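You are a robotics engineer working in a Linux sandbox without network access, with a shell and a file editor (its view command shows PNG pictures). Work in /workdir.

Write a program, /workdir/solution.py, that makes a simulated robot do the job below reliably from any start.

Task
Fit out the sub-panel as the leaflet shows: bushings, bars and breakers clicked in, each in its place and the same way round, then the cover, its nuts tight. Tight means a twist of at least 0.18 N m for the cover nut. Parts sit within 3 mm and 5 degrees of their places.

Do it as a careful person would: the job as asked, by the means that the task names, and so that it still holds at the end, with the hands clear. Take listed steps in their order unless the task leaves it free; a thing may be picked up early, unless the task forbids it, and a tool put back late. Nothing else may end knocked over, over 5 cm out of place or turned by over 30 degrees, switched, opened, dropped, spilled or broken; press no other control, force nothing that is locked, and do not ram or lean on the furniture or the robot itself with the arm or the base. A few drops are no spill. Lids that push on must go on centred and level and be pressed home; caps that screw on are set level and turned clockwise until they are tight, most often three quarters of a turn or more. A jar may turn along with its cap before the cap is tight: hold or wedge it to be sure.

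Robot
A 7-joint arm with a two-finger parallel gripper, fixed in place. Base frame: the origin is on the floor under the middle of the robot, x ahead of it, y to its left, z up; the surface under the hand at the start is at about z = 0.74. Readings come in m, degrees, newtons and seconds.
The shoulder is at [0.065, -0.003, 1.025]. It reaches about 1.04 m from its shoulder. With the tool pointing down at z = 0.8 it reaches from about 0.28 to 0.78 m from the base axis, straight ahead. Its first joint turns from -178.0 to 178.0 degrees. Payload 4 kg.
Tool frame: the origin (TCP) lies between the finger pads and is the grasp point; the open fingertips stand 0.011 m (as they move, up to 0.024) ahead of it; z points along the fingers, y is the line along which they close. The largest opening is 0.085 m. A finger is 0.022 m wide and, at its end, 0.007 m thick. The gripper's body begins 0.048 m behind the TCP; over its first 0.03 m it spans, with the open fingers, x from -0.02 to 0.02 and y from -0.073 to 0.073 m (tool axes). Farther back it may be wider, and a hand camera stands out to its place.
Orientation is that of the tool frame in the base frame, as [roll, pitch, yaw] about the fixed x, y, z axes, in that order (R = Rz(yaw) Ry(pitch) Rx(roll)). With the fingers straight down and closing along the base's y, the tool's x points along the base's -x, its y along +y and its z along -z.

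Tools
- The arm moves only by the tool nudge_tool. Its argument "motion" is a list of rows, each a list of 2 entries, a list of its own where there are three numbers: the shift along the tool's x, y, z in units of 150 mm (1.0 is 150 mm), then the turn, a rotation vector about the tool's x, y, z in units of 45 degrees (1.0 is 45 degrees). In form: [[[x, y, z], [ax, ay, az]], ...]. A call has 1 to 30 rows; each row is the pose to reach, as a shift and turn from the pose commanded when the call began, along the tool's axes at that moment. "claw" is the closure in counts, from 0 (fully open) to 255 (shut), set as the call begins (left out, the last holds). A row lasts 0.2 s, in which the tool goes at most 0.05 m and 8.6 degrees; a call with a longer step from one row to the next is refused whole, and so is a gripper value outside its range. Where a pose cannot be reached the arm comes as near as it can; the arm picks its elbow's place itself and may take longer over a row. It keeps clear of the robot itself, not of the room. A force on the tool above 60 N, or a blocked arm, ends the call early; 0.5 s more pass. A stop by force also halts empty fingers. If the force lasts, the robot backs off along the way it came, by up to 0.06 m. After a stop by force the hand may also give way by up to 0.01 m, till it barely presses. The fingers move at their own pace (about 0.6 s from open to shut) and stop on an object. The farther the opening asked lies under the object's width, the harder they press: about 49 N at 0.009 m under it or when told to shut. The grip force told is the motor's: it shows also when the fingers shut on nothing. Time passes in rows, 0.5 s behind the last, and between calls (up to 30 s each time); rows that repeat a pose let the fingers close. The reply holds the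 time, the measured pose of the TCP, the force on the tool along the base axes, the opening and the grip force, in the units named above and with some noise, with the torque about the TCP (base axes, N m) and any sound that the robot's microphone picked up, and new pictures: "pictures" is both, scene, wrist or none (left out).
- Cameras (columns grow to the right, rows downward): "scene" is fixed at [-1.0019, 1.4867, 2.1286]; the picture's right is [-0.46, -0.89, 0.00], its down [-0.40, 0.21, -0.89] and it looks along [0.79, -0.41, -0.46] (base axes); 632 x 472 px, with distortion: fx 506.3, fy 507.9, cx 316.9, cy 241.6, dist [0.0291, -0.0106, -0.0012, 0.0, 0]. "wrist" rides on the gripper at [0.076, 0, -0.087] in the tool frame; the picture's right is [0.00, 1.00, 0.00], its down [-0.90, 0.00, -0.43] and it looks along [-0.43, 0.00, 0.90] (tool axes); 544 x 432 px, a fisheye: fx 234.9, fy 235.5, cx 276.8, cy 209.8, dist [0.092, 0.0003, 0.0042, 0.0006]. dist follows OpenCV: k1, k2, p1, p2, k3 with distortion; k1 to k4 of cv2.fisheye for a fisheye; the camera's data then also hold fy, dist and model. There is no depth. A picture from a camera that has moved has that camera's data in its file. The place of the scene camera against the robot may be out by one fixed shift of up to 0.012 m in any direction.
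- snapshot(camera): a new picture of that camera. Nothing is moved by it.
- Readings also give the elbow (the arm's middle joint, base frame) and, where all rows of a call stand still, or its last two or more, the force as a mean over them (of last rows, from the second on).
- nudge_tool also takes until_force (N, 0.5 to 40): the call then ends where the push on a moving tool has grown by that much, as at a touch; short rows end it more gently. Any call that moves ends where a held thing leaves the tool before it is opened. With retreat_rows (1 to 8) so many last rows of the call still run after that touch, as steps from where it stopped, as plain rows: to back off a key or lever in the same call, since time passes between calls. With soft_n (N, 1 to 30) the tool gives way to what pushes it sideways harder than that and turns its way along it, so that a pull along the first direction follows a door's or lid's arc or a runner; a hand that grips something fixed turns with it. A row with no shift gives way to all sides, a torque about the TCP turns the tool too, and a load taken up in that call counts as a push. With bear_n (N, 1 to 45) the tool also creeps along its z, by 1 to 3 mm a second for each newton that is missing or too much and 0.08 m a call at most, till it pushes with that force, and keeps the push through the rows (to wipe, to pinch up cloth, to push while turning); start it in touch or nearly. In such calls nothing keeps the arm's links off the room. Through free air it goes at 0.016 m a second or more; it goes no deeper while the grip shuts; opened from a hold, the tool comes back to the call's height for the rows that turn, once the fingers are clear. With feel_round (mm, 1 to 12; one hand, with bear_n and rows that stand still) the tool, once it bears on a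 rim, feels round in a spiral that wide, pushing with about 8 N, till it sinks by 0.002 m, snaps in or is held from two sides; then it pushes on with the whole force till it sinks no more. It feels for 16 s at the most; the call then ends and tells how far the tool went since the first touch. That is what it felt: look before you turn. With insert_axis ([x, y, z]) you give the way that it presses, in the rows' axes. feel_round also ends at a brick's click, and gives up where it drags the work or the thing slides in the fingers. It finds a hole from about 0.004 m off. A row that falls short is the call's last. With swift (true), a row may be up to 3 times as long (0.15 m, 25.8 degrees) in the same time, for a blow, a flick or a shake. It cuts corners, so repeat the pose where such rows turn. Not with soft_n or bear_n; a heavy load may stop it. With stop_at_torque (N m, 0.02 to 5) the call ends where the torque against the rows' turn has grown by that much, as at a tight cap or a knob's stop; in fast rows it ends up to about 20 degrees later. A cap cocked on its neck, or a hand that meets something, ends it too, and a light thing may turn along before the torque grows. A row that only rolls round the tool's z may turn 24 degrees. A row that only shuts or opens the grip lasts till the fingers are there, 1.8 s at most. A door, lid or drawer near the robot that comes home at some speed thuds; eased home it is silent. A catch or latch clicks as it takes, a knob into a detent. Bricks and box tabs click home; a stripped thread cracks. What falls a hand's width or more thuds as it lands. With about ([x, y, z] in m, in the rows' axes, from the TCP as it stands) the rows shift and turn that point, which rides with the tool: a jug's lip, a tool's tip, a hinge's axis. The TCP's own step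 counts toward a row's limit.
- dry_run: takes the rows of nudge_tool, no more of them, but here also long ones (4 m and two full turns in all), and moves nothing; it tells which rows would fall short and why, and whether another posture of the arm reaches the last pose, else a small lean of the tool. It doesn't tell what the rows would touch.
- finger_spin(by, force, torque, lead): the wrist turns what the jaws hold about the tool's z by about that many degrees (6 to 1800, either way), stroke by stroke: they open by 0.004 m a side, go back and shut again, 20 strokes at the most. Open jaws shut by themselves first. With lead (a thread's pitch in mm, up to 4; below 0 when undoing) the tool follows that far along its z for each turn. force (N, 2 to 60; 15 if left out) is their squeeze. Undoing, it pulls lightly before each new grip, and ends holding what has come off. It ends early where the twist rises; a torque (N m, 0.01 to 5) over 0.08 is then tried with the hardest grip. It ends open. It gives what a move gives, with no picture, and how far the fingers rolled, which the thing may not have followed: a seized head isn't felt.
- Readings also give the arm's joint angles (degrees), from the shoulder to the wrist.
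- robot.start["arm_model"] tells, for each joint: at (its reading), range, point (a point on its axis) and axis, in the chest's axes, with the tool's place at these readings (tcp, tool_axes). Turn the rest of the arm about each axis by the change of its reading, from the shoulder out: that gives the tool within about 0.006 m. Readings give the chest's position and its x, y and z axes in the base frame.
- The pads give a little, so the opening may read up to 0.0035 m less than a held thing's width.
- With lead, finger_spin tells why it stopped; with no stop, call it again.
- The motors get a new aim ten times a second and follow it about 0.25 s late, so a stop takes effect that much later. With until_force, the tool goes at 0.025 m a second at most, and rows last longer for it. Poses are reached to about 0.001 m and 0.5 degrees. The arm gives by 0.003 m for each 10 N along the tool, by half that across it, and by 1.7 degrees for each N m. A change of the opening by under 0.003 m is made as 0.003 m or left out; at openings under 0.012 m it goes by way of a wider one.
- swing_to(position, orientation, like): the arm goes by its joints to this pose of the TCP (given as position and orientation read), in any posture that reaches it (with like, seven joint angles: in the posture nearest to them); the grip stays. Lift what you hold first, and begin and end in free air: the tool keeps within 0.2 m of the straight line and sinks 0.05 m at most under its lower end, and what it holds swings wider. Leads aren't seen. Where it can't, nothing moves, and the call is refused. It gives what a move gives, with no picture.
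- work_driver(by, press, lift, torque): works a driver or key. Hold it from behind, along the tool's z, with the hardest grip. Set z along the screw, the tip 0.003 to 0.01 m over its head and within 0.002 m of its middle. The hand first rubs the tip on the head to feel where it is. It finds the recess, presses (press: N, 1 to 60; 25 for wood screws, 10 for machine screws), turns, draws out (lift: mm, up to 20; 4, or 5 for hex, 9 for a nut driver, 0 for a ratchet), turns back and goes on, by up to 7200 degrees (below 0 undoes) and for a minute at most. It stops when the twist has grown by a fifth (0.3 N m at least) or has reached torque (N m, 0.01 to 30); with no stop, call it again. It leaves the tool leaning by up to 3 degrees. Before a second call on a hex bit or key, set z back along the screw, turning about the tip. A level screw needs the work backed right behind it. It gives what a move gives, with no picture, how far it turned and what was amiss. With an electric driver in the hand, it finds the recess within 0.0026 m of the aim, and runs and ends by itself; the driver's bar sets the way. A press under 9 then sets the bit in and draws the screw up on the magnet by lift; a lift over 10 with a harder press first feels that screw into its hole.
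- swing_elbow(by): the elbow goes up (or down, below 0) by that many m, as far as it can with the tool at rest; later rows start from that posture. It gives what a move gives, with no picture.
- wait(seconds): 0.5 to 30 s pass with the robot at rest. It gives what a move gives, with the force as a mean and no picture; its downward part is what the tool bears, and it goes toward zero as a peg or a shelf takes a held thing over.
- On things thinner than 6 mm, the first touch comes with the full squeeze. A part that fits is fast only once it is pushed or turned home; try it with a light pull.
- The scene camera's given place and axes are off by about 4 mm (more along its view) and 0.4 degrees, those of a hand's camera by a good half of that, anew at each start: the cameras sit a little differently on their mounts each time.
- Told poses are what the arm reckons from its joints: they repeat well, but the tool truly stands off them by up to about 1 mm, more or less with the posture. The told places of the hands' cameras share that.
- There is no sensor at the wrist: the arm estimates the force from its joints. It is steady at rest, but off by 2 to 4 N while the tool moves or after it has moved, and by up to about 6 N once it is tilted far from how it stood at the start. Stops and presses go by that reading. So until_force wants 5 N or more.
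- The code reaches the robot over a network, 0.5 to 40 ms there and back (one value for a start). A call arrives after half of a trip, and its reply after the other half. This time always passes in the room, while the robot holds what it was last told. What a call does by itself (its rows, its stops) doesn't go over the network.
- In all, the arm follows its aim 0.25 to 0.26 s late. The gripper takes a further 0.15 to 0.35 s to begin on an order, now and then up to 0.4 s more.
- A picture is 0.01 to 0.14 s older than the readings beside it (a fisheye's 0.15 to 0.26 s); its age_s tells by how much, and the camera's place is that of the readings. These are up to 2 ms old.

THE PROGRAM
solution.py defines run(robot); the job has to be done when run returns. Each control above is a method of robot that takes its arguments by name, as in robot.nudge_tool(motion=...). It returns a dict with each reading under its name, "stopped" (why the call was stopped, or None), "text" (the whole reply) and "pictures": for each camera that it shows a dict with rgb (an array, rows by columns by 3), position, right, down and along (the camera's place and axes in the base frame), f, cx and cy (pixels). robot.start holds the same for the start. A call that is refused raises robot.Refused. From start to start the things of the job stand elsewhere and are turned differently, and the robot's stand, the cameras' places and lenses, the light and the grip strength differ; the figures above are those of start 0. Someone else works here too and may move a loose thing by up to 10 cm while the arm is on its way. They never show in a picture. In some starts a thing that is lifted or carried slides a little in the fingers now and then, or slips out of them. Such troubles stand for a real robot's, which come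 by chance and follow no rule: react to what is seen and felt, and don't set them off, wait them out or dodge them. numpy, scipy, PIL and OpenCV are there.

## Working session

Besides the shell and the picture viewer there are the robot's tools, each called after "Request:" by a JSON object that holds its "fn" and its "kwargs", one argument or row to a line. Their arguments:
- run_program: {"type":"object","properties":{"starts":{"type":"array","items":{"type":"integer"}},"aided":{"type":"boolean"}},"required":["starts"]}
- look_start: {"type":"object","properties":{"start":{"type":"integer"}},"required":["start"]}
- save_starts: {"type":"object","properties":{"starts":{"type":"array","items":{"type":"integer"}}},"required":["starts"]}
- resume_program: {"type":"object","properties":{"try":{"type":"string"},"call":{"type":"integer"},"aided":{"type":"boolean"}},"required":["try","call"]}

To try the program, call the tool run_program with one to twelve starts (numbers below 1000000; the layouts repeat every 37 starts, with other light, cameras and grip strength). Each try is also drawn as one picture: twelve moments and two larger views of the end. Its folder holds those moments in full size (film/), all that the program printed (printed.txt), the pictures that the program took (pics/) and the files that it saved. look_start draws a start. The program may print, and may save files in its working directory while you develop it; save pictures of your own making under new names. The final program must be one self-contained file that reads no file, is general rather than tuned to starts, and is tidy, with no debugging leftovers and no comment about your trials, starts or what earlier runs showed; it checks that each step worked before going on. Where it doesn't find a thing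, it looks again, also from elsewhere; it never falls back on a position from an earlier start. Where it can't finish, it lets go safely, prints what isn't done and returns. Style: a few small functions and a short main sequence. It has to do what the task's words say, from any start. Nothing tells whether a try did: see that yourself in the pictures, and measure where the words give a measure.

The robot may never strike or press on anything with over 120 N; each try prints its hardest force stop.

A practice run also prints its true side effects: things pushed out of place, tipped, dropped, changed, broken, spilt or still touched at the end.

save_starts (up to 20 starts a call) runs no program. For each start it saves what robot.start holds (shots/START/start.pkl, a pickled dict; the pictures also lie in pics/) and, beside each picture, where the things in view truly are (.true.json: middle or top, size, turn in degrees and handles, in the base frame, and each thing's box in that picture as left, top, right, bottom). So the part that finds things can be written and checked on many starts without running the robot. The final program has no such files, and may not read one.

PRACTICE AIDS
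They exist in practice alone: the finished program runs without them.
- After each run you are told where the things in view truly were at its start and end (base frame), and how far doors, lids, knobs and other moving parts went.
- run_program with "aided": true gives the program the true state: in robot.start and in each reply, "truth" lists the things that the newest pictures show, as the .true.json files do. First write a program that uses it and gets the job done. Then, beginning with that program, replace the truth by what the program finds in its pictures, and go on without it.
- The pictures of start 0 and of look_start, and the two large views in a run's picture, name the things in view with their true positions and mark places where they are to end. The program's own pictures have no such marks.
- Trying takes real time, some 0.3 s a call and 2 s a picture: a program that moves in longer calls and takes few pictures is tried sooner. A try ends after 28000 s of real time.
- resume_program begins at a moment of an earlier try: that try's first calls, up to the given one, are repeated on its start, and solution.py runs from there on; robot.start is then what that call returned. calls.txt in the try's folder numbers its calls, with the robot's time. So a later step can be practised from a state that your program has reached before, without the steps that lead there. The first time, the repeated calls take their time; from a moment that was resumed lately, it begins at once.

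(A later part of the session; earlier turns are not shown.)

View /workdir/runs/028_start35/film.png

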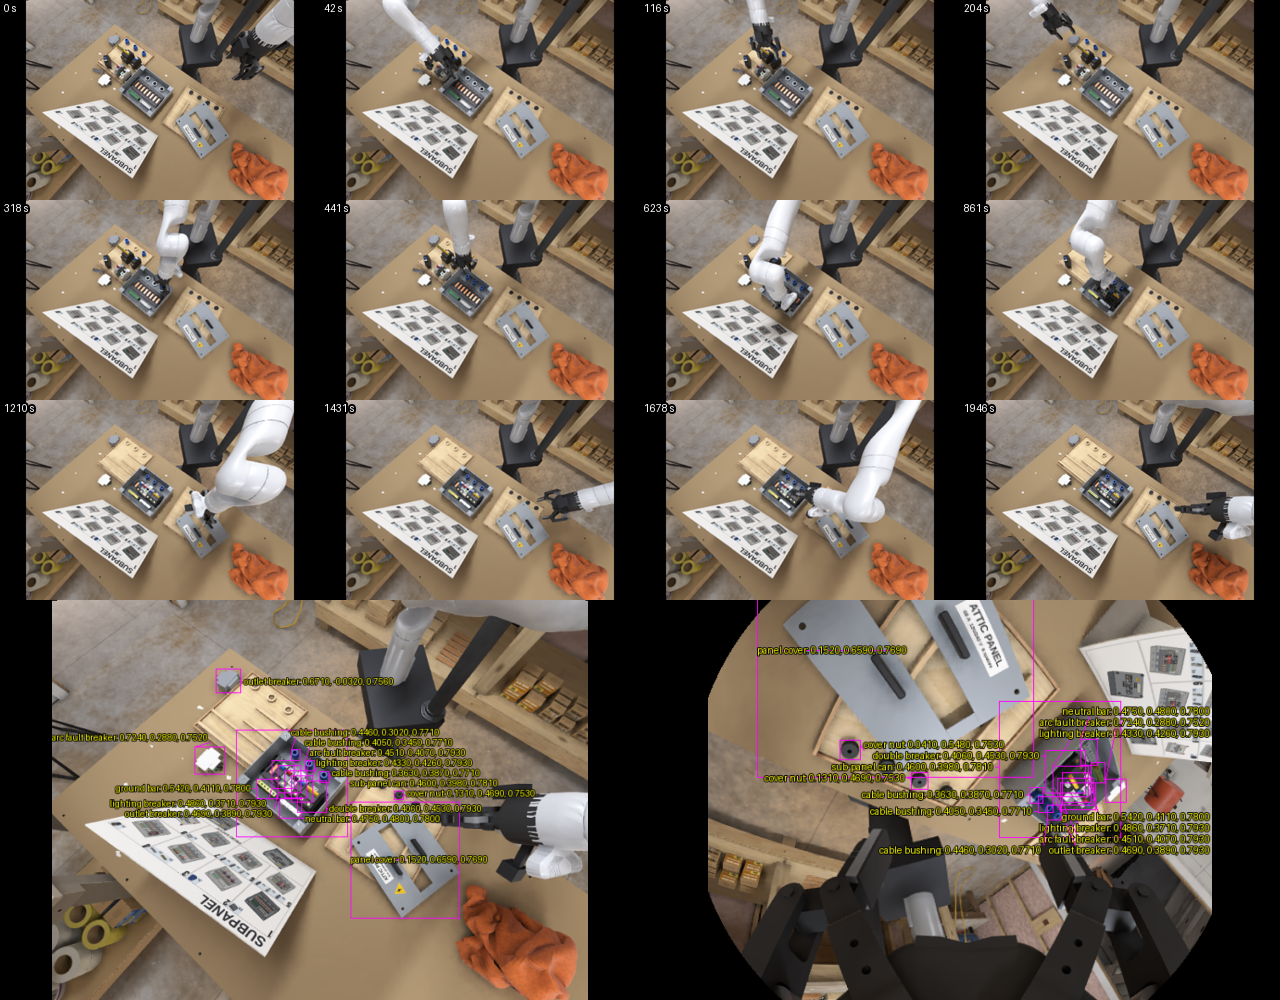

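View /workdir/runs/028_start36/film.png

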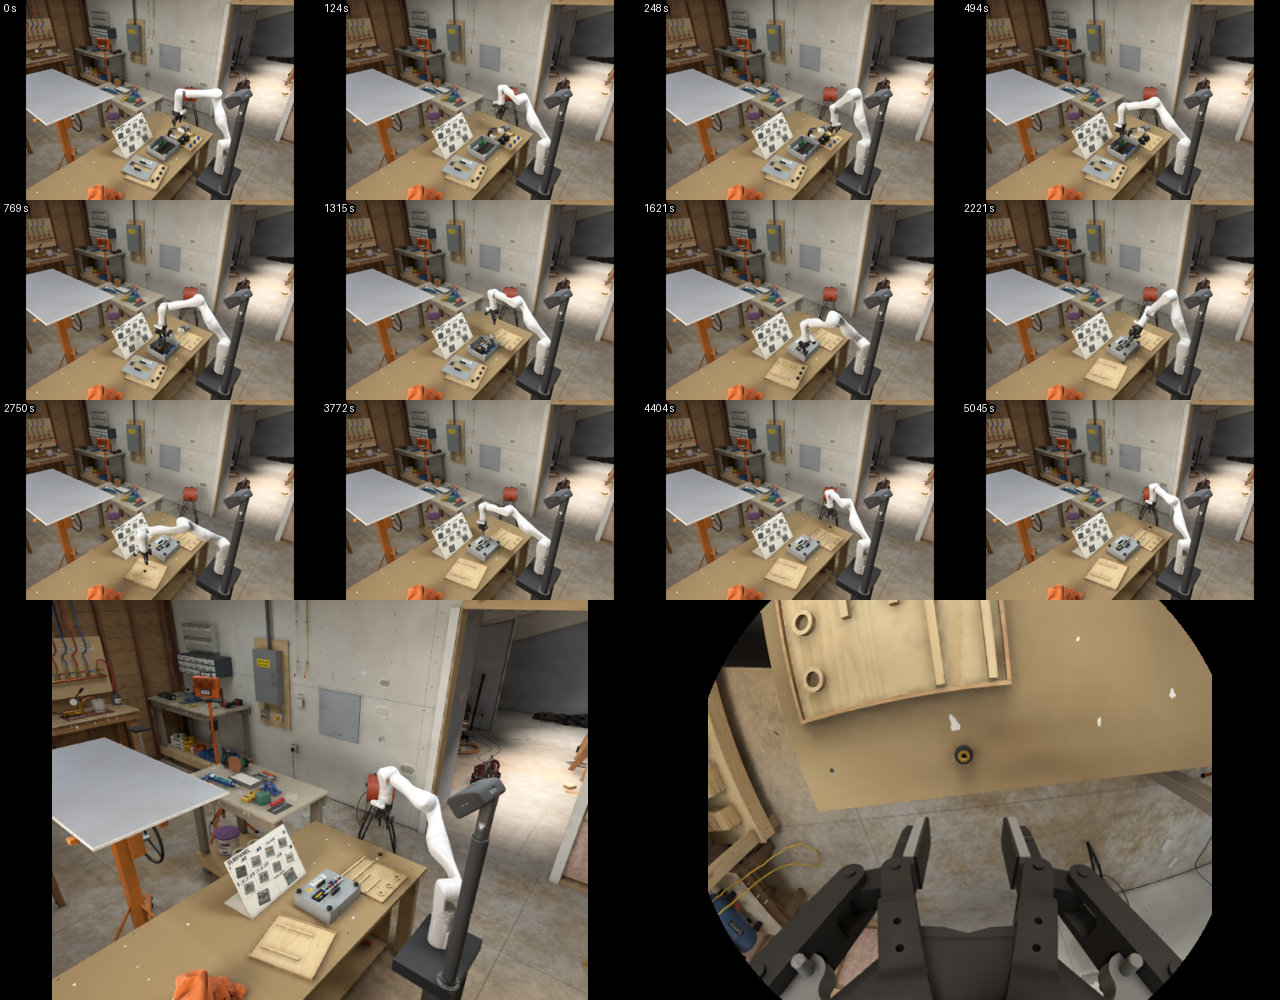

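```bash
cd /workdir && cat src/d_search.py
```

```text
# ---------------------------------------------------------------- finding things by their colours

FURNITURE = ["leaflet", "parts board", "cover board"]
SLIDING, STILL = (0.01, 0.01, 1e-6, 1e-3, 1e-3, 5), (0.0003, 0.0003, 0.0003, 0.2, 0.2, 0.2)


def akin(kind, other):
    return kind == other or (kind in TWINS and other in TWINS)


def resting(kind, rotation):
    """The pose in which a shape so turned rests on the origin, with its middle above it."""
    shape = SHAPES[kind]
    x, y, _ = carry(rotation, shape.centre[None])[0]
    return shift(-x, -y, -carry(rotation, shape.skin(0.01))[:, 2].min()) @ rotation


@functools.cache
def ways_to_rest(kind, rare=False):
    """Upright first, then lying; and, if asked for, the ways that only a fall brings about."""
    if kind == "leaflet":
        return [shift(y=-0.074) @ turn(X, 60)]
    lying = {"breaker": [turn(Y, 90), turn(Y, -90)], "bar": [turn(X, 90)], "bushing": [turn(Y, 97)]}
    fallen = {"breaker": [turn(X, 90), turn(X, -90)], "bushing": [turn(Y, 180)], "nut": [turn(Y, 90), turn(Y, 180)]}
    sort = kind.split()[-1]
    return [resting(kind, rotation) for rotation in [np.eye(4)] + lying.get(sort, []) + fallen.get(sort, []) * rare]


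def from_above(thing, step):
    """Points of the thing's upper surface, and their paints."""
    corners = carry(thing.pose, thing.shape.corners)
    points = lattice(*[np.arange(a + step / 2, b, step) for a, b in zip(corners.min(0)[:2], corners.max(0))], [2.0])
    back = inverse(thing.pose)
    depth, solid, _ = thing.shape.cast(carry(back, points), np.tile(-back[:3, 2], (len(points), 1)))
    return points[solid >= 0] - depth[solid >= 0, None] * Z, thing.shape.paint[solid[solid >= 0]]


def grain_of(view):
    """For every other pixel a matrix M, so that d M d tells how much speaks for an edge along d in space."""
    colours = cv2.GaussianBlur(view.rgb @ view.balance, (0, 0), 0.6)
    slopes = np.stack(np.gradient(colours * np.float32((1, 0.8, 0.8)), axis=(1, 0)), -1) / (colours[..., :1, None] + 0.25)
    across = np.swapaxes(slopes, 2, 3) @ slopes
    size = np.trace(across, axis1=2, axis2=3)[..., None, None]
    along = (size * np.eye(2) - 2 * across) / (size + 0.005) * view.clear[..., None, None]
    along = cv2.GaussianBlur(along.reshape(*view.clear.shape, 4), (0, 0), 1.5)[::2, ::2]
    rays = view.rays(2.0 * np.moveaxis(np.indices(along.shape[:2])[::-1], 0, -1))
    steps = unit(np.stack(np.gradient(rays, axis=(1, 0)), 2))
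    return np.float32(np.swapaxes(steps, 2, 3) @ along.reshape(*rays.shape[:2], 2, 2) @ steps).reshape(*rays.shape[:2], 9)


def remembered(method):
    def recall(self, *key):
        if (method, key) not in self.memory:
            self.memory[method, key] = method(self, *key)
        return self.memory[method, key]
    return recall


class Survey:
    """What some views show around a spot that the known things do not explain."""

    def __init__(self, views, things, middle, reach, cell):
        self.views, self.things, self.cell, self.known, self.memory = views, things, cell, [], {}
        steps = np.arange(-reach, reach, cell)
        self.floor = lattice(middle[0] + steps, middle[1] + steps, [BENCH_Z + 0.003]).reshape(len(steps), -1, 3)
        for view in views:
            height, width = view.clear.shape
            pixels = lattice(np.arange(0, height, 2.0), np.arange(0, width, 2.0))[:, ::-1]
            features = colour_features(cv2.pyrDown(view.rgb) @ view.balance)
            depth, paint = (a.reshape(features.shape[:2]) for a in backdrop(things, view.eye, view.rays(pixels)))
            depth = np.minimum(depth, 9) * view.clear[::2, ::2]
            self.known.append((features, depth.astype(np.float32), likeness(features, paint), paint))

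    @remembered
    def sights(self, level):
        """For each view: where it shows the cells at that height, and whether it does."""
        points, sights = self.floor + level * self.cell * Z, []
        for view, (_, depth, *_) in zip(self.views, self.known):
            pixels = (view.project(points) / 2).astype(np.float32)
            sights.append((pixels, cv2.remap(depth, pixels, None, cv2.INTER_NEAREST) > norm(points - view.eye) - 0.008))
        return sights

    @remembered
    def gains(self, paint):
        return [likeness(features, paint) - explained for features, _, explained, _ in self.known]

    @remembered
    def layer(self, paint, level):
        """How much the views speak for that paint in each cell at that height."""
        total, count = 0, 0.5
        for gain, (pixels, seen) in zip(self.gains(paint), self.sights(level)):
            total, count = total + seen * cv2.remap(gain, pixels, None, cv2.INTER_LINEAR), count + seen
        return (total / count).astype(np.float32)

    def grain_at(self, level, grains):
        """The grain of all views together, in each cell at that height."""
        return np.mean([seen[..., None] * cv2.remap(grain, pixels, None, cv2.INTER_LINEAR)
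                        for grain, (pixels, seen) in zip(grains, self.sights(level))], 0)

    def edge_scores(self, kind):
        """Turns of a board, and how well its edges suit each cell at each turn."""
        grain, lines = self.grain_at(round(0.008 / self.cell), map(grain_of, self.views)), SHAPES[kind].creases()
        half, yaws = int(SHAPES[kind].radius / self.cell) + 1, range(0, 360, 2)
        scores = np.zeros((len(yaws), *self.floor.shape[:2]), np.float32)
        for (score, yaw), axis in itertools.product(zip(scores, yaws), (X, Y)):
            points, along = carry(turn(Z, yaw), lines[lines[:, 1] @ axis > 0.9, 0]), turn(Z, yaw)[:3, :3] @ axis
            kernel = np.zeros((2 * half + 1,) * 2, np.float32)
            np.add.at(kernel, tuple(np.round(points[:, :2].T / self.cell + half).astype(int)), 1 / len(lines))
            score += cv2.filter2D(np.float32(grain @ np.outer(along, along).ravel()), -1, kernel, borderType=cv2.BORDER_CONSTANT)
        return yaws, scores

    def colour_scores(self, kind, rest):
        """Turns of a shape that rests so, and how well its colours suit each cell at each turn."""
        points, paints = from_above(Thing(kind, rest), self.cell / 3)
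        groups, group = np.unique(np.c_[paints, np.round(points[:, 2] / self.cell)], axis=0, return_inverse=True)
        half = int(norm(points[:, :2]).max() / self.cell) + 3
        yaws = [0] if kind in ROUND and lean(rest) < 1 else spread(0, 360, np.degrees(1.5 / half))[1:]
        scores = np.zeros((len(yaws), *self.floor.shape[:2]), np.float32)
        for score, yaw in zip(scores, yaws):
            kernels = np.zeros((len(groups), 2 * half + 1, 2 * half + 1), np.float32)
            np.add.at(kernels, (group, *np.round(carry(turn(Z, yaw), points)[:, :2].T / self.cell + half).astype(int)), 1)
            rings = ndimage.maximum_filter(kernels > 0, (1, 5, 5)) & ~kernels.any(0)
            for (paint, level), kernel in zip(groups.astype(int), kernels / len(points) - 0.8 * rings / rings.sum()):
                score += cv2.filter2D(self.layer(paint, level), -1, kernel, borderType=cv2.BORDER_CONSTANT)
        return yaws, scores

    def guesses(self, kind, rest, count):
        """A shape that rests so at its likeliest places, there in its likeliest turns."""
        yaws, scores = self.edge_scores(kind) if "board" in kind else self.colour_scores(kind, rest)
        if kind in FURNITURE:
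            scores *= [unit(self.floor[..., :2]) @ heading(yaw + 90)[:2] > 0.4 for yaw in yaws]
        best, found = scores.max(0) * (norm(self.floor[..., :2]) < (1.2 if kind == "leaflet" else 1.05)), []
        peaks = (scores == ndimage.maximum_filter(scores, (len(yaws) // 4 | 1, 5, 5), mode="wrap"))
        for _ in range(count):
            cell = np.unravel_index(best.argmax(), best.shape)
            near = norm(self.floor - self.floor[cell]) < 0.5 * SHAPES[kind].radius
            for k, i, j in np.argwhere(peaks & near & (scores > max(0.75 * best[cell], 0.02 if kind in FURNITURE else 0.18)))[:8]:
                found.append(Thing(kind, shift(*self.floor[i, j]) @ turn(Z, yaws[k]) @ rest))
            best[near] = peaks[:, near] = 0
        return found


def evidence(thing, views, others):
    """How much better the colours are explained with the thing than without it, as a share of its own size."""
    total = size = 1e-9
    for view in views:
        corners = view.project(carry(thing.pose, thing.shape.corners))
        step = max(1, norm(np.ptp(corners, axis=0)) / 90)
        pixels = lattice(*[np.arange(a - 2, b + 3, step) for a, b in zip(corners.min(0), corners.max(0))])
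        pixels = pixels[view.shows(pixels)]
        rays = view.rays(pixels)
        depth, solid, _ = thing.cast(view.eye, rays)
        hit = np.flatnonzero(solid >= 0)
        if len(hit):
            other_depth, other_paint = backdrop(others, view.eye, rays[hit])
            features, paint = colour_features(view.colours(pixels[None, hit])[0]), thing.shape.paint[solid[hit]]
            area = (depth[hit] * step / view.focal[0]) ** 2 * (depth[hit] < other_depth + 0.003)
            weights = area * np.where(paint >= PAINT["yellow"], 3, 1)
            total += weights @ (likeness(features, paint) - likeness(features, other_paint))
            size += area.sum()
    return total, size


def has_gone(thing, views, others):
    """Whether the views show much of a thing's place, but neither its colours nor its edges."""
    gain, size = evidence(thing, views, others)
    if gain > 0.05 * size or size < thing.shape.radius ** 2:
        return False
    note("  gone?", thing.kind, gain / size, fit(Thing(thing.kind, thing.pose), views, others, (2,), STILL))  #dbg
    return fit(Thing(thing.kind, thing.pose), views, others, (2,), STILL) < 0.2


def overlap(thing, other):
    """The share of a thing's surface that lies deep inside another or on the leaflet's stand; all if they are the same."""
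    if norm(thing.centre - other.centre) > thing.shape.radius + other.shape.radius:
        return 0.0
    points = carry(inverse(other.pose) @ thing.pose, thing.shape.skin(thing.shape.radius / 8))
    same = akin(thing.kind, other.kind) and norm(thing.centre - other.centre) < 0.01
    margin = 0.012 if other.kind == "leaflet" and "bar" in thing.kind else -0.003
    return np.mean(other.shape.distance(points) < margin) + same


def off_rest(thing):
    """By how many degrees a thing is tilted from the nearest way to rest."""
    up = thing.pose[2, :3]
    if thing.kind in ROUND:
        return min(abs(lean(thing.pose) - lean(rest)) for rest in ways_to_rest(thing.kind))
    return min(np.degrees(np.arccos(min(abs(up) @ abs(rest[2, :3]), 1))) for rest in ways_to_rest(thing.kind))


def merit(thing, views, others, any_way):
    """How much speaks for a thing, after it is fitted once more; zero if too little does."""
    share = fit(thing, views, others, reaches=(3, 2), **freedom(thing))
    gain, size = evidence(thing, views, others)
    gain = size if thing.kind in FURNITURE else gain
    sound = share > 0.2 and gain > 0.15 * size and off_rest(thing) < (40 if thing.kind in ROUND else 25)
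    sound |= any_way and share > 0.27 and gain > 0.06 * size
    return gain * share ** 2 if sound and all(overlap(thing, other) < 0.1 for other in others) else 0


def freedom(thing):
    """The can and the boards can only slide on the bench."""
    return {"slack": SLIDING} if thing.kind == "can" or "board" in thing.kind else {}


def lay_flat(thing, views, others):
    """Take a thing to rest squarely on the bench or on a board, unless the pictures speak against that."""
    share = fit(thing, views, others, reaches=(2,))
    up = np.eye(3)[abs(thing.pose[2, :3]).argmax()] * np.sign(thing.pose[2, :3])
    if thing.kind in ROUND:
        rest = min(ways_to_rest(thing.kind, True), key=lambda rest: abs(lean(rest) - lean(thing.pose)))
        up = unit(thing.pose[2, :3] * (1, 1, 0)) * norm(rest[2, :2]) + Z * rest[2, 2]
    tilt = np.cross(thing.pose[:3, :3] @ unit(up), Z)
    righting = shift(*thing.centre) @ turn(unit(tilt), np.degrees(np.arcsin(norm(tilt)))) @ shift(*-thing.centre)
    flat = Thing(thing.kind, righting @ thing.pose)
    lowest = carry(flat.pose, flat.shape.skin(0.01))[:, 2].min()
    rise = min(BENCH_Z + np.array([0, 0.006, 0.018 * (thing.kind == "cover")]) - lowest, key=abs)
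    flat.pose[2, 3] += rise
    allowance = 0.8 if norm(tilt) < max(0.06, 0.002 / thing.shape.radius) and thing.kind != "cover" else 0.93
    if norm(tilt) < 0.35 and abs(rise) < 0.005:
        if fit(flat, views, others, reaches=(3, 2), slack=(0.01, 0.01, 0.0002, 1e-3, 1e-3, 5)) > allowance * share:
            thing.pose, thing.flat = flat.pose, True


def identify(thing, views, others, wanted):
    """Among the kinds and ways round that have the same outline, take the one that the colours speak for.

    A lying breaker shows too little of its face to pass for any but a wanted kind.
    """
    flips = {"breaker": turn(Z, 180), "cover": turn(Z, 180), "bar": shift(z=0.0196) @ turn(X, 180)}
    upright = lean(thing.pose) < 45
    if thing.kind.split()[-1] in flips and not ("bar" in thing.kind and upright):
        choices = [Thing(kind, pose) for kind in SHAPES if akin(kind, thing.kind) and (upright or kind in wanted)
                   for pose in (thing.pose, thing.pose @ flips[thing.kind.split()[-1]])]
        best = max(choices, key=lambda choice: evidence(choice, views, others)[0])
        thing.kind, thing.shape, thing.pose = best.kind, best.shape, best.pose


# ---------------------------------------------------------------- finding a thing that has fallen

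def without_known(view, things, paints):
    """The view without the edges of the known things, and without what is printed on white."""
    view = copy.copy(view)
    view.clear = view.clear & (cv2.pyrUp(cv2.dilate(np.float32(paints == PAINT["white"]), np.ones((3, 3)))) < 0.3)
    for pixel in [p for thing in things for p in visible_edges(thing, view, [t for t in things if t is not thing])[1]]:
        cv2.circle(view.clear, (pixel + 0.5).astype(int), 2, 0, -1)
    return view


class Fallen(Survey):
    """The search for a thing that may be turned any way at all, and have the colour of what it lies on."""

    def __init__(self, kind, views, things, middle, reach):
        self.kind, self.shape, self.terrain = kind, SHAPES[kind], Terrain(things)
        super().__init__(views, things, middle, reach, np.clip(self.shape.radius / 14, 0.004, 0.012))
        self.fresh = [without_known(view, things, paints) for view, (*_, paints) in zip(views, self.known)]
        levels, grains = range(int(0.125 / self.cell)), [grain_of(view) for view in self.fresh]
        self.grain = np.stack([self.grain_at(level, grains) for level in levels], 2)
        self.points, paints, self.lines = self.samples()
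        paints, self.paints = np.unique(paints, return_inverse=True)
        seen = np.stack([np.mean([shown for _, shown in self.sights(level)], 0) for level in levels], 2)
        self.colours = np.array([np.stack([self.layer(paint, level) for level in levels], 2) * seen for paint in paints])

    def samples(self):
        """About the shape's middle: 120 points under its skin and 40 around it, their paints, and points on its edges."""
        shape = self.shape
        skin, lines = shape.skin(shape.radius / 12), shape.creases()
        paints = shape.paint[shape.distances(skin).argmin(-1)]
        weights = np.where(paints >= PAINT["yellow"], 3.0, 1.0)
        chosen = RANDOM.choice(len(skin), 120, p=weights / weights.sum())
        halo = skin + 2 * max(self.cell, 0.005) * unit(skin - shape.centre)
        halo = RANDOM.choice(halo[shape.distance(halo) > self.cell], 40)
        lines = lines[np.median(shape.half, 1)[shape.distances(lines[:, 0]).argmin(-1)] > 0.003] - (shape.centre, (0, 0, 0))
        return (np.float32(np.vstack([0.85 * (skin[chosen] - shape.centre), halo - shape.centre])),
                np.r_[paints[chosen], [shape.paint[0]] * 40], np.float32(lines[::len(lines) // 100 or 1]))

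    def cells(self, points):
        return np.ravel_multi_index(np.moveaxis((points / self.cell + 0.5).astype(int), -1, 0), self.grain.shape[:3], "clip")

    def by_edges(self, turns, places):
        backs = np.float32(turns.inv().as_matrix())
        grain = self.grain.reshape(-1, 3, 3)[self.cells(self.lines[:, 0] @ backs + places[:, None])]
        along = self.lines[:, 1] @ backs
        return np.einsum("nki,nkij,nkj->n", along, grain, along) / len(self.lines)

    def score(self, turns, places):
        """How well these poses suit the colours and the edges, and touch what is under them."""
        offsets = self.points @ np.float32(turns.inv().as_matrix())
        gains = self.colours.take(self.cells(offsets + places[:, None]) + self.paints * self.colours[0].size)
        skin = offsets[:, :120] / 0.85 + places[:, None] + self.floor[0, 0]
        misplaced = np.maximum(self.terrain.above(skin).min(1) - 0.006, 0) + np.maximum(BENCH_Z - skin[..., 2].min(1), 0)
        by_colours = gains[:, :120].mean(1) - 0.5 * np.maximum(gains[:, 120:], 0).mean(1)
        return by_colours + 3 * self.by_edges(turns, places) - 10 * misplaced

    def on_colours(self):
        """Random turns at the places where most is seen of the shape's main paint."""
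        radius = self.shape.radius / self.cell
        filled = ndimage.uniform_filter(np.maximum(self.colours[self.paints[-1]], 0), max(int(0.5 * radius), 2))
        peaks = np.argwhere(filled == ndimage.maximum_filter(filled, int(0.7 * radius) | 1))
        places = np.repeat(peaks[np.argsort(-filled[tuple(peaks.T)])[:6]] * self.cell, 250, 0)
        return Rotation.random(len(places), random_state=RANDOM), places

    def on_edges(self):
        """The best of many random poses that lay one of the shape's edges along an edge in space."""
        cells = np.argsort(-norm(self.grain).ravel())[:20000]
        strengths, axes = np.linalg.eigh(self.grain.reshape(-1, 3, 3)[cells])
        weights = strengths[:, 2].astype(float) ** 4 + 1e-12
        for _ in range(15):
            chosen, lines = RANDOM.choice(len(cells), 4000, p=weights / weights.sum()), RANDOM.choice(self.lines, 4000)
            turns, along = Rotation.random(4000, random_state=RANDOM), axes[chosen, :, 2] * RANDOM.choice((-1, 1), (4000, 1))
            turns = Rotation.from_rotvec(np.pi * unit(turns.apply(lines[:, 1]) + along)) * turns
            places = np.transpose(np.unravel_index(cells[chosen], self.grain.shape[:3])) * self.cell - turns.apply(lines[:, 0])
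            best = np.argsort(-self.by_edges(turns, places) * (places[:, 2] > 0))[:100]
            yield turns[best], places[best]

    def tumbled(self, count):
        """The shape in the best of the poses that random changes lead to."""
        turns, places = zip(self.on_colours(), *self.on_edges())
        turns, places, shape = Rotation.concatenate(turns), np.vstack(places), self.shape
        scores, found, marks = self.score(turns, places), [], []
        for size in np.geomspace(0.4, 0.05, 40):
            changes = RANDOM.normal(0, size, (2, len(places), 3)) * RANDOM.random((2, len(places), 1))
            tried, moved = Rotation.from_rotvec(changes[0]) * turns, places + 0.4 * shape.radius * changes[1]
            better = (new := self.score(tried, moved)) > scores
            turns[better], places[better], scores[better] = tried[better], moved[better], new[better]
        for index in np.argsort(-scores):
            pose = shift(*(self.floor[0, 0] + places[index])) @ turn(turns[index].as_rotvec(degrees=True)) @ shift(*-shape.centre)
            mark = carry(pose, shape.corners * ((0, 0, 1) if self.kind in ROUND else 1))
            if all(norm(mark - other).max() > 0.4 * shape.radius for other in marks):
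                found, marks = found + [Thing(self.kind, pose)], marks + [mark]
            if len(found) == count:
                break
        return found

    def worth(self, thing):
        """Fit a guess; gives whether enough new edges and colours speak for it, and how much."""
        fit(thing, self.views, self.things, (8, 5, 3, 2))
        share = fit(Thing(self.kind, thing.pose), self.fresh, self.things, (2,), (1e-4,) * 3 + (0.1,) * 3)
        shown = np.mean([len(visible_edges(thing, view, self.things)[0]) for view in self.fresh]) / len(self.shape.creases())
        gain = np.divide(*evidence(thing, self.views, self.things))
        possible = carry(thing.pose, self.shape.skin(0.01))[:, 2].min() > BENCH_Z - 0.008
        possible &= all(overlap(thing, other) < 0.1 for other in self.things)
        thing.m = share, share * shown, gain, possible  #dbg
        sound = possible and share + 0.3 * gain > 0.38 and share * shown > 0.04 and gain > -0.15
        return sound, possible * share ** 2 * shown * (1 + gain)

    def find(self, guesses):
        """The best of these and its own guesses, fitted again and again from poses near by; None if it is not sound."""
        worths, centre = {guess: self.worth(guess) for guess in guesses + self.tumbled(14)}, self.shape.centre
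        for size, count in ((8, 3), (6, 2), (3, 1)):
            for best in sorted(worths, key=lambda guess: worths[guess][1])[-count:]:
                flips = [turn(axis, 180) for axis in (X, Y, Z)] * (count == 2)
                for change in flips + [twist(RANDOM.normal(0, size, 6) * np.repeat((0.0003, 1), 3)) for _ in range(3)]:
                    guess = Thing(self.kind, best.pose @ shift(*centre) @ change @ shift(*-centre))
                    worths[guess] = self.worth(guess)
        best = max(worths, key=worths.get)
        note("  fallen", self.kind, best.centre * 1000, worths[best][0], np.array(best.m))  #dbg
        return best if worths[best][0] else None


def discover(kinds, views, things, middle, reach, hints=(), fallen=None):
    """Such things of the listed kinds as the views show around a spot, besides the known ones.

    Hints are likely poses. One of the kind named as fallen is looked for in any pose at all, near the spot.
    """
    wanted, kinds, found = kinds, list(kinds), []
    cell = 0.004 if "board" in kinds[0] else np.clip(min(SHAPES[kind].radius for kind in kinds) / 15, 0.005, 0.015)
    survey = Survey(views, things, middle, reach, cell)
    hints = [Thing(hint.kind, hint.pose.copy()) for hint in hints]
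    guesses = hints + [guess for kind in dict.fromkeys(kinds) for rest in ways_to_rest(kind)
                       for guess in survey.guesses(kind, rest, len(kinds) + 3)]
    if fallen:
        likely = [Thing(fallen, guess.pose) for guess in guesses if guess.kind == fallen]
        found = list(filter(None, [Fallen(fallen, views, things, middle, min(reach, 0.22)).find(likely)]))
        kinds.remove(fallen)
        guesses = [guess for guess in guesses if guess.kind in kinds]
    for guess in guesses:
        if freedom(guess):
            guess.pose[2, 3] = BENCH_Z
        fit(guess, views, things + found, reaches=(8, 5), **freedom(guess))
    merits = {guess: merit(guess, views, things + found, guess in hints) for guess in guesses}
    while any(merits.values()):
        best = max(merits, key=merits.get)
        found.append(best)
        kinds.remove(next(kind for kind in kinds if akin(kind, best.kind)))
        merits = {guess: old for guess, old in merits.items()
                  if old and guess is not best and any(akin(kind, guess.kind) for kind in kinds)}
        for guess in merits:
            if norm(guess.centre - best.centre) < 2.5 * best.shape.radius:
                merits[guess] = merit(guess, views, things + found, guess in hints)
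    for thing in found:
        identify(thing, views, [other for other in things + found if other is not thing], wanted)
    return found
```

```bash
cd /workdir && cat src/g_world.py src/z_job.py
```

```text
# ---------------------------------------------------------------- moving about and looking

SAFE_Z = BENCH_Z + 0.105
BREAKERS = ["double breaker"] + 2 * list(TWINS)
SMALL_PARTS = ["ground bar", "neutral bar"] + 3 * ["bushing"]
NUTS = 4 * ["nut"]
GROUPS = (BREAKERS, SMALL_PARTS, ["cover"], NUTS)


def aimed(eye, target, roll):
    """The tool pose that puts the camera at the eye, with the target a little above the middle of its picture."""
    along, camera = unit(target - eye), shift(*eye)
    right = unit(np.cross(heading(roll), along))
    camera[:3, :3] = np.transpose([right, np.cross(along, right), along])
    return camera @ turn(X, -12) @ inverse(CAMERA)


def on_bench(pose):
    return shift(*pose[:2, 3], BENCH_Z) @ turn(Z, np.degrees(np.arctan2(pose[1, 0], pose[0, 0])))


class Workplace:
    """The arm, and what is known of the things on the bench."""

    def __init__(self, robot):
        self.arm, self.things, self.bench = Arm(robot), [], None
        self.can, self.fitted, self.misses, self.troubles = None, {}, [], []
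        self.held, self.grasp, self.width, self.origin = None, None, 0, None
        self.leads, self.last_seen, self.overviews = {}, {}, itertools.cycle((0, -1, 1))

    def others(self, *left_out):
        return [thing for thing in self.things if thing not in left_out and thing is not self.held]

    def loose(self):
        return [thing for thing in self.others(self.can, *self.fitted) if thing.kind not in FURNITURE]

    def missing(self, kinds=sum(GROUPS, [])):
        return list((Counter(kinds) - Counter(thing.kind for thing in self.things)).elements())

    def terrain(self, *left_out):
        return Terrain(self.others(*left_out), self.bench, self.misses)

    def place_can(self, pose):
        self.can.pose = pose
        for thing, seat in self.fitted.items():
            thing.pose = pose @ seat

    def seat(self, thing, seat, fast):
        self.fitted[thing], thing.pose, thing.fast = seat, self.can.pose @ seat, fast
        self.misses.clear()

    def unseat(self, thing, reason):
        """Count a part as loose again, so that it is looked for and taken anew."""
        del self.fitted[thing]
        raise Trouble(f"the {thing.kind} {reason}")

    def doubt(self, trouble):
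        """Raise what one picture suggests, unless a closer look has just belied that twice running."""
        if self.troubles[-2:] != [str(trouble)] * 2:
            raise trouble

    def panel(self):
        """The can with all that is fitted in it, as one thing."""
        solids = [solid for thing, seat in self.fitted.items() for solid in thing.shape.shifted(seat[:3, 3])]
        return Thing("can", on_bench(self.can.pose), Shape(*self.can.shape.solids, *solids))

    def in_can(self, thing):
        return (abs(carry(inverse(self.can.pose), thing.centre[None])[0, :2]) < (0.125, 0.11)).all()

    # ---- moving

    def outline(self):
        """Points on the hand and on what it holds, in the tool frame, and the margins that they need."""
        points, margins = hand_points(0, OPEN)
        if self.held:
            load = carry(inverse(self.grasp), self.held.shape.skin(self.held.shape.radius / 8))
            points, margins = np.vstack([points, load]), np.r_[margins, np.ones(len(load), int)]
        return points, margins

    def raised(self, tool):
        """The pose, lifted till the hand and its load are above all but the leaflet, and above a part that is lost."""
        things = self.others() + [leads[0] for leads in self.leads.values() if leads]
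        tops = [carry(thing.pose, thing.shape.corners)[:, 2].max() + 0.013 for thing in things if thing.kind != "leaflet"]
        return within_reach(shift(z=max(max([SAFE_Z] + tops) - carry(tool, self.outline()[0])[:, 2].min(), 0)) @ tool)

    def climb(self, height):
        if height > 0.002:
            self.arm.follow([within_reach(shift(z=z) @ self.arm.aim) for z in spread(0, height, 0.015)[1:]])

    def rise(self):
        self.climb((self.raised(self.arm.aim) - self.arm.aim)[2, 3])

    def stand_back(self):
        """Go to an easy posture, high above the bench, from wherever the arm has got to."""
        note("  stand back", self.arm.reading["joint angles"])  #dbg
        with suppress(Trouble):
            self.climb(1.0 - self.arm.aim[2, 3])
        side = np.degrees(np.arctan2(*(self.arm.pose[:3, 3] - SHOULDER)[1::-1]))
        self.arm.swing(shift(*SHOULDER) @ turn(Z, side) @ shift(0.5, 0, 0) @ turn(Z, 180) @ DOWN)

    def lowered(self, way):
        """The way, brought down as far as there is room, so that a load has not far to fall."""
        terrain = Terrain(self.others() + [Thing("cover", self.can.pose @ shift(z=0.07))])
        points = carry(np.array(way), self.outline()[0])
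        spare = np.maximum((points[..., 2] - terrain.grown[-1].take(terrain.cells(points))).min(1) - 0.006, 0)
        steps = np.arange(len(way))
        spare = (ndimage.minimum_filter1d(spare, 3, mode="nearest") + 0.03 * abs(steps - steps[:, None])).min(1)
        return [shift(z=-down) @ pose for down, pose in zip(spare, way)]

    def travel(self, goal):
        """Go up, and across to stand above the goal; nearer to the robot if something is in the way."""
        arm, terrain = self.arm, self.terrain()
        if not self.held:
            self.rise()
        if arm.straighten() > 0.17 and not self.held:
            self.stand_back()
        ends = [self.raised(arm.aim), self.raised(goal)]
        for back in (0, 0.04, 0.08, 0.15):
            inner = [shift(*(-back * unit(wrist_of(end)[:2]))) @ end for end in ends]
            way = [self.raised(pose) for pose in by_joints(*inner)]
            if terrain.room(np.array(way), *self.outline()).min() >= 0:
                way = ends[:1] + (between(ends[0], inner[0]) + way + between(inner[1], ends[1]) if back else way)
                way = self.lowered(way) if self.held else way
                self.climb((way[0] - arm.aim)[2, 3])
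                return arm.follow(way[1:])
        raise Trouble("there is no free way")

    def sink(self, goal, up=Z, slack=0.0025):
        if self.arm.sink(goal, up) > slack:
            raise Trouble("the hand met something on its way down")

    # ---- looking

    def look(self):
        """Take a picture; gives a view of the surroundings and one that also shows what the hand holds."""
        self.arm.stay(pictures="wrist")
        picture, tool = self.arm.reading["pictures"]["wrist"], self.arm.pose
        hand = [carry(tool, block) for block in hand_blocks(self.arm.opening)[:-2]]
        solids = zip(self.held.shape.low, self.held.shape.high) if self.held else []
        load = [carry(tool @ inverse(self.grasp), 1.0 * lattice(*zip(low, high))) for low, high in solids]
        return View(picture, hand + load), View(picture, hand)

    def look_at(self, target, count, distance, subject=None, variety=0.0):
        """Views of a spot from several sides."""
        sides = [Z] + [turn(heading(side), tilt)[:3, 2] for tilt in (20, 35, 50) for side in range(0, 360, 30)]
        spots, costs = target + lattice(*[(-0.01, 0.01)] * 2, [0.005]), []
        for side in sides:
            offsets = spots - target - distance * side
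            hidden = backdrop(self.others(subject), target + distance * side, unit(offsets))[0] < norm(offsets) - 0.015
            costs += [3 * hidden.mean() + 2 * (1 - side[2]) + variety * RANDOM.random()] * 8
        tools = np.array([self.raised(aimed(target + distance * side, target, roll))
                          for side in sides for roll in range(0, 360, 45)])
        able = reachable(tools) & (lean(tools) > 125) & (self.terrain().room(tools, *self.outline()) > 0)
        sights = unit((tools @ CAMERA)[:, :3, 3] - target)
        costs = np.where(able, costs, np.inf) + 10 * norm((tools @ CAMERA)[:, :3, 3] - target - distance * np.repeat(sides, 8, 0))
        views = []
        while len(views) < count and able.any():
            best = (costs + abs(joints_for(tools) - joints_for(self.arm.aim[None])).max(1) / 150).argmin()
            self.travel(tools[best])
            views.append(self.look()[0])
            costs += 2.5 * np.maximum(1 - norm(sights - sights[best]) / 0.8, 0)
            costs += 0.5 * np.maximum(tools[:, :3, 0] @ tools[best, :3, 0], 0)
        return views

    def over_bench(self, thing):
        """Whether a thing is among the others, rather than on the robot or beyond the bench."""
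        if self.bench is None:
            return True
        known = np.vstack([self.bench] + [carry(other.pose, other.shape.corners) for other in self.things])
        outline = cv2.convexHull(known[:, :2].astype(np.float32))
        return cv2.pointPolygonTest(outline, thing.centre[:2].tolist(), True) > -0.1 and norm(thing.centre[:2]) > 0.25

    def add(self, kinds, views, middle, reach, hints=(), fallen=None):
        """Look for such things in the views, and keep those that are found."""
        found = discover(kinds, views, self.others(), middle, reach, hints, fallen) if kinds and views else []
        if fallen: dump_search(self, kinds, views, middle, reach, hints, fallen)  #dbg
        found = [thing for thing in found if self.over_bench(thing)]
        self.things += found
        for thing in found:
            if not freedom(thing) and thing.kind != "leaflet":
                lay_flat(thing, views, self.others(thing))
            note("  found", thing.kind, thing.centre * 1000, "lean", lean(thing.pose), thing.flat, "share", fit(Thing(thing.kind, thing.pose), views, self.others(thing), (2,)), "gain", np.divide(*evidence(thing, views, self.others(thing))))  #dbg
        return found

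    def need(self, kind, views, middle, reach):
        if not self.add([kind], views, middle, reach):
            raise Trouble(f"the {kind} was not found")
        return self.things[-1]

    def overview(self):
        """Views of the whole bench, from other places each time."""
        arm, views = self.arm, []
        arm.follow([within_reach(shift(z=max(1.12 - arm.pose[2, 3], 0)) @ arm.pose)])
        for side in np.array([85, 50, 15, -20, -45]) + 8 * next(self.overviews):
            eye, target = SHOULDER + 0.54 * heading(side) + 0.195 * Z, SHOULDER + 0.66 * heading(side) - 0.285 * Z
            with suppress(Trouble):
                arm.swing(aimed(eye, target, side + 180))
                views.append(self.look()[0])
        return views

    def survey(self):
        """Find the can, set the camera right on it, and find all the rest."""
        self.things, View.mount = [], np.eye(4)
        views, middle = self.overview(), np.array([0.4, 0.25, BENCH_Z])
        self.can = self.need("can", views, middle, 0.75)
        self.need("leaflet", views, middle, 0.75)
        close = self.look_at(self.can.centre, 6, 0.22, self.can)
        calibrate(self.can, views + close)
        share = fit(self.can, close, reaches=(2,), slack=SLIDING)
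        note("mount", off(View.mount, np.eye(4)), share, self.can.pose[:3, 3] * 1000)  #dbg
        if share < 0.3:
            raise Trouble("the can does not stand as it first seemed to")
        cover = self.need("cover", views, middle, 0.75).centre
        parts = np.median([thing.centre for thing in discover(BREAKERS, views, self.things, middle, 0.75)] or [middle], 0)
        close = self.look_at(parts, 7, 0.29)
        for kinds in (BREAKERS, SMALL_PARTS):
            self.add(kinds, close, parts, 0.33)
        self.need("parts board", views + close, parts, 0.33)
        close = self.look_at(cover - 0.08 * unit(cover - SHOULDER), 3, 0.3)
        self.add(["cover board"], views + close, cover, 0.3)
        self.add(NUTS, close, cover, 0.35)
        self.bench = footprints(self.things)
        self.leads = {kind: self.areas(kind)[:1] for kind in self.missing()}
        return True

    def find_can(self):
        """Look for the can around the place where it was."""
        views, others, panel = self.look_at(self.can.centre, 4, 0.3, self.can), self.others(self.can, *self.fitted), self.panel()
        guesses = [panel] + Survey(views, others, panel.centre, 0.35, 0.01).guesses("can", np.eye(4), 2)
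        guesses = [Thing("can", on_bench(guess.pose) @ turn(Z, flip), panel.shape) for guess in guesses for flip in (0, 180)]
        shares = {guess: fit(guess, views, others, (8, 5, 3, 2), SLIDING)
                  for guess in guesses if gap(guess.pose, panel.pose)[1] < 90}
        note("  find can", list(shares.values()))  #dbg
        if max(shares.values()) > 0.18:
            self.place_can(max(shares, key=shares.get).pose)

    def areas(self, kind=None):
        """The boards and the can, beginning where that kind of part is laid out."""
        order = ("parts board", "can", "cover board")[::-1 if kind in ("cover", "nut") else 1]
        return [thing for area in order for thing in self.things if thing.kind == area]

    def refresh(self, views):
        """Follow the can and the boards where the views show that they have been pushed a little."""
        for area in self.areas():
            whole, others = self.panel() if area is self.can else area, self.others(area, *self.fitted)
            if sum(len(visible_edges(whole, view, others)[0]) for view in views) < 300:
                continue
            share = fit(Thing(area.kind, whole.pose, whole.shape), views, others, (2,), (1e-3, 1e-3, 1e-6, 1e-3, 1e-3, 0.2))
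            steps = lattice(*[(-0.018, 0, 0.018)] * 2, [0]) if share < 0.45 else np.zeros((1, 3))
            guesses = [Thing(area.kind, shift(*step) @ whole.pose, whole.shape) for step in steps]
            shares = {guess: fit(guess, views, others, (8, 5, 3, 2), SLIDING) for guess in guesses}
            best = max(shares, key=shares.get)
            note("  refresh", area.kind, share, shares[best], off(best.pose, whole.pose))  #dbg
            if shares[best] > max(1.25 * share, 0.25):
                area.pose = best.pose
        self.place_can(self.can.pose)

    def lose(self, thing):
        """Give up a thing's place; the search for it will begin right under it."""
        self.things = [other for other in self.things if other is not thing]
        thing.pose = shift(z=-max(self.terrain().above(carry(thing.pose, thing.shape.skin(0.01))).min(), 0)) @ thing.pose
        self.leads[thing.kind], self.last_seen[thing.kind] = [thing] + self.areas(thing.kind), thing

    def search(self, kind):
        """Follow the leads till all things of that kind are accounted for."""
        group, leads = next(kinds for kinds in GROUPS if kind in kinds), self.leads.setdefault(kind, self.areas(kind))
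        while leads and kind in self.missing():
            note("  search", kind, leads[0].centre * 1000)  #dbg
            views, lead = self.look_at(leads[0].centre, 5, 0.27, variety=0.5), leads[0]
            self.refresh(views)
            found = self.add(self.missing(group), views, lead.centre, 0.33, [lead] * (lead.kind == kind), kind)
            if not found or kind not in self.missing():
                leads.pop(0)

    def find(self, kind):
        """The handiest loose thing of that kind, or None. Whatever is missing is looked for first."""
        for wanted in self.missing():
            self.search(wanted)
        known = [thing for thing in self.loose() if thing.kind == kind]
        return known[0] if len(known) == 1 else min(known, default=None, key=self.awkwardness)

    def awkwardness(self, thing):
        """Things that lie loose in the can come first, then those that stand upright and free."""
        costs = grasps_for(thing.kind).costs(thing.pose, self.terrain(thing), leeway=14)[0]
        return not self.in_can(thing), 5 * (lean(thing.pose) > 45) + costs.min()

    def inspect(self, thing):
        """Look closely at a thing and its neighbours; gives the thing as it is found now, or None."""
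        middle, askew = thing.centre, not thing.flat and (thing.kind != "cover" or self.in_can(thing))
        views = self.look_at(middle, 4 if askew else 2, max(0.2, 1.5 * thing.shape.radius), thing, 0.5 * askew)
        gone = [other for other in self.loose()
                if other is thing or norm(other.centre - middle) < 0.17 and has_gone(other, views, self.others(other))]
        self.things = [other for other in self.things if other not in gone]
        reach = 0.12 + thing.shape.radius + 0.1 * (len(gone) > 1)
        found = self.add([other.kind for other in gone], views, middle, reach, [thing], thing.kind if askew else None)
        for other in gone:
            if Counter(new.kind for new in found)[other.kind] < Counter(old.kind for old in gone)[other.kind]:
                self.lose(other)
                self.search(other.kind)
        found = [other for other in found if other.kind == thing.kind]
        found = min(found, default=None, key=lambda other: norm(other.centre - middle))
        if found: note("  inspected", off(found.pose, thing.pose))  #dbg
        return self.inspect(found) if found and thing.flat and not found.flat else found
def dump_search(work, kinds, views, middle, reach, hints, fallen):  #dbg
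    import pickle  #dbg
    pickle.dump((kinds, [vars(v) for v in views], View.mount, [(t.kind, t.pose) for t in work.others()], middle, reach, [(t.kind, t.pose) for t in hints], fallen), open(f"search{work.arm.calls:04}.pkl", "wb"))  #dbg


# ---------------------------------------------------------------- the job

# The leaflet's steps: what goes where, in millimetres in the can's frame, and what makes it fast.
STEPS = (
    [("bushing", (x, SOCKET_Y, 12), press_home) for x in SOCKET_X]
    + [("ground bar", (HOLDER_X, HOLDER_Y, 30), press_home), ("neutral bar", (-HOLDER_X, HOLDER_Y, 30), press_home)]
    + [("double breaker", (SLOT_X[:2].mean(), 0, 12), press_home)]
    + [(f"{kind} breaker", (x, 0, 12), press_home)
       for kind, x in zip(("lighting", "arc fault", "outlet", "lighting", "outlet", "arc fault"), SLOT_X[2:])]
    + [("cover", (0, 0, 70), check_cover)]
    + [("nut", (x, y, 72), tighten) for x, y in STUDS])


def clear_around(work, thing):
    """Move the nearest neighbour of a thing out of the way; true if there was one that could be moved."""
    for other in sorted(work.loose(), key=lambda other: norm(other.centre - thing.centre)):
        near = norm(other.centre - thing.centre) < 0.12 and work.in_can(other) == work.in_can(thing)
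        if near and other is not thing and other.kind != "cover" and other in work.things and (other := work.inspect(other)):
            terrain = work.terrain(other)
            terrain.reserved = thing.centre
            move = Move(other, None, terrain)
            note(" park", other.kind, move.cost)  #dbg
            if np.isfinite(move.cost) and take(work, other, move):
                put_down(work, move.put @ inverse(move.grasp))
                return True
    return False


def rescue(work, thing):
    """Get a thing out of a tight spot: with whatever grasp there is room for, or else by dragging."""
    pinch = Pinch(thing, work.terrain(thing))
    note(" pinch", pinch.cost, getattr(pinch, "width", 0))  #dbg
    if not np.isfinite(pinch.cost):
        drag(work, thing)
    elif take(work, thing, pinch):
        set_aside(work)


def uncover(work, kind):
    """Move away what may hide a part where it was last seen, and have the search begin anew."""
    del work.leads[kind]
    if kind in work.last_seen:
        clear_around(work, work.last_seen[kind])
        work.lose(work.last_seen[kind])


def bring(work, kind, seat):
    """Bring a part one move nearer to its seat."""
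    thing = work.find(kind)
    if not thing:
        uncover(work, kind)
        raise Trouble(f"no {kind} was found")
    thing = work.inspect(thing)
    if not thing:
        return
    can = on_bench(work.can.pose)
    move = Move(thing, can @ seat, work.terrain(thing))
    note(" move", kind, "call", work.arm.calls, "t", work.arm.reading["t"], "cost", move.cost, move.last, "w", move.width * 1000, "tilt", 180 - lean(move.take), 180 - lean(move.put), move.play * 1000, move.put[:3, 3] * 1000)  #dbg
    if not np.isfinite(move.cost):
        if not clear_around(work, thing):
            rescue(work, thing)
    elif not take(work, thing, move):
        if gap(thing.pose, can @ seat)[0] > 0.008:
            raise Trouble(f"the {kind} is stuck")
        work.seat(thing, seat, kind != "nut")
    elif move.last:
        insert(work, inverse(can) @ move.put @ inverse(move.grasp))
    else:
        put_down(work, move.put @ inverse(move.grasp))


def advance(work, kind, place, fasten):
    """Do the next thing that a step needs; true once its part is fast in its seat."""
    seat = shift(*np.divide(place, 1000))
    thing = next((thing for thing, other in work.fitted.items() if gap(other, seat)[0] < 0.001), None)
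    if not thing:
        bring(work, kind, seat)
    elif not thing.fast:
        fasten(work, thing)
        thing.fast = True
    return bool(thing)


def recover(work, trouble=None, again=False):
    """After a mishap: stop pushing, set down what the hand still holds, and lift the hand clear.

    If that has failed before, the part is set down right where it is.
    """
    arm = work.arm
    arm.stay(4)
    if arm.force[2] > 8:
        ease(arm)
    if work.held and arm.opening < work.width - 0.005:
        note("  lost", work.held.kind, arm.pose[:3, 3] * 1000)  #dbg
        work.held.pose = arm.pose @ inverse(work.grasp)
        work.lose(work.held)
        work.held = None
    if work.held and again:
        arm.sink(shift(z=BENCH_Z - arm.aim[2, 3]) @ arm.aim)
        work.held.flat = False
        let_go(work)
    if not work.held:
        arm.grip(max(arm.opening + 0.008, 0.02))
    if isinstance(trouble, FellShort):
        work.stand_back()
    work.rise()
    if isinstance(trouble, CanMoved):
        work.find_can()
    if work.held:
        set_aside(work)


def persist(work, tries, action, *arguments):
    """Repeat an action till it is done, recovering from mishaps on the way."""
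    trouble, again, work.troubles = None, False, []
    for _ in range(tries):
        try:
            if trouble:
                recover(work, trouble, again)
                trouble = None
            if action(work, *arguments):
                return
        except MISHAPS as error:
            note(f"TROUBLE call {work.arm.calls}: {error}", "" if isinstance(error, Trouble) else __import__("traceback").format_exc())  #dbg
            print(f"Mishap: {error}.")
            trouble, again = error, trouble is not None
            work.troubles.append(str(error))
            if work.troubles.count(str(error)) > 6:
                break
    raise trouble or Trouble("too many moves were needed")


def withdraw(work):
    """Empty the hand and take it well clear of the work."""
    for again in (False, True, True):
        with suppress(*MISHAPS):
            recover(work, again=again)
            return work.arm.follow([within_reach(shift(z=0.08) @ work.arm.aim)])


def run(robot):
    work, left = Workplace(robot), list(STEPS)
    try:
        if "RESUME" in globals(): left = resume(work)  #dbg
        if "RESUME" in globals(): work.survey, Workplace.survey = None, lambda work: True  #dbg
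        persist(work, 3, Workplace.survey)
        while left:
            if "QUICK" in globals() and len(left) == 4: left = [max(left, key=lambda s: norm(carry(work.can.pose, np.divide([s[1]], 1000))[0, :2]))]  #dbg
            keep(work, STEPS.index(left[0]))  #dbg
            persist(work, 50, advance, *left[0])
            left.pop(0)
        print("All parts are fitted and the nuts are tight.")
        note("DONE call", work.arm.calls, "t", work.arm.reading["t"])  #dbg
    except MISHAPS as trouble:
        print(f"Stopped: {trouble}. Not done: {', '.join(kind for kind, _, _ in left)}.")
    withdraw(work)
def keep(work, step):  #dbg
    import pickle  #dbg
    note("STEP", step, "call", work.arm.calls, "t", work.arm.reading["t"])  #dbg
    pickle.dump((View.mount, [(t.kind, t.pose, work.fitted.get(t)) for t in work.things], work.bench, work.arm.calls), open(f"state{step}.pkl", "wb"))  #dbg
def resume(work):  #dbg
    import pickle  #dbg
    View.mount, things, work.bench, work.arm.calls = pickle.load(open(RESUME[0], "rb"))  #dbg
    work.things = [Thing(k, p) for k, p, _ in things]  #dbg
    work.can = work.things[0]  #dbg
    work.fitted = {t: s for t, (_, _, s) in zip(work.things, things) if s is not None}  #dbg
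    for t in work.fitted: t.fast = True  #dbg
    return STEPS[RESUME[1]:]  #dbg
```

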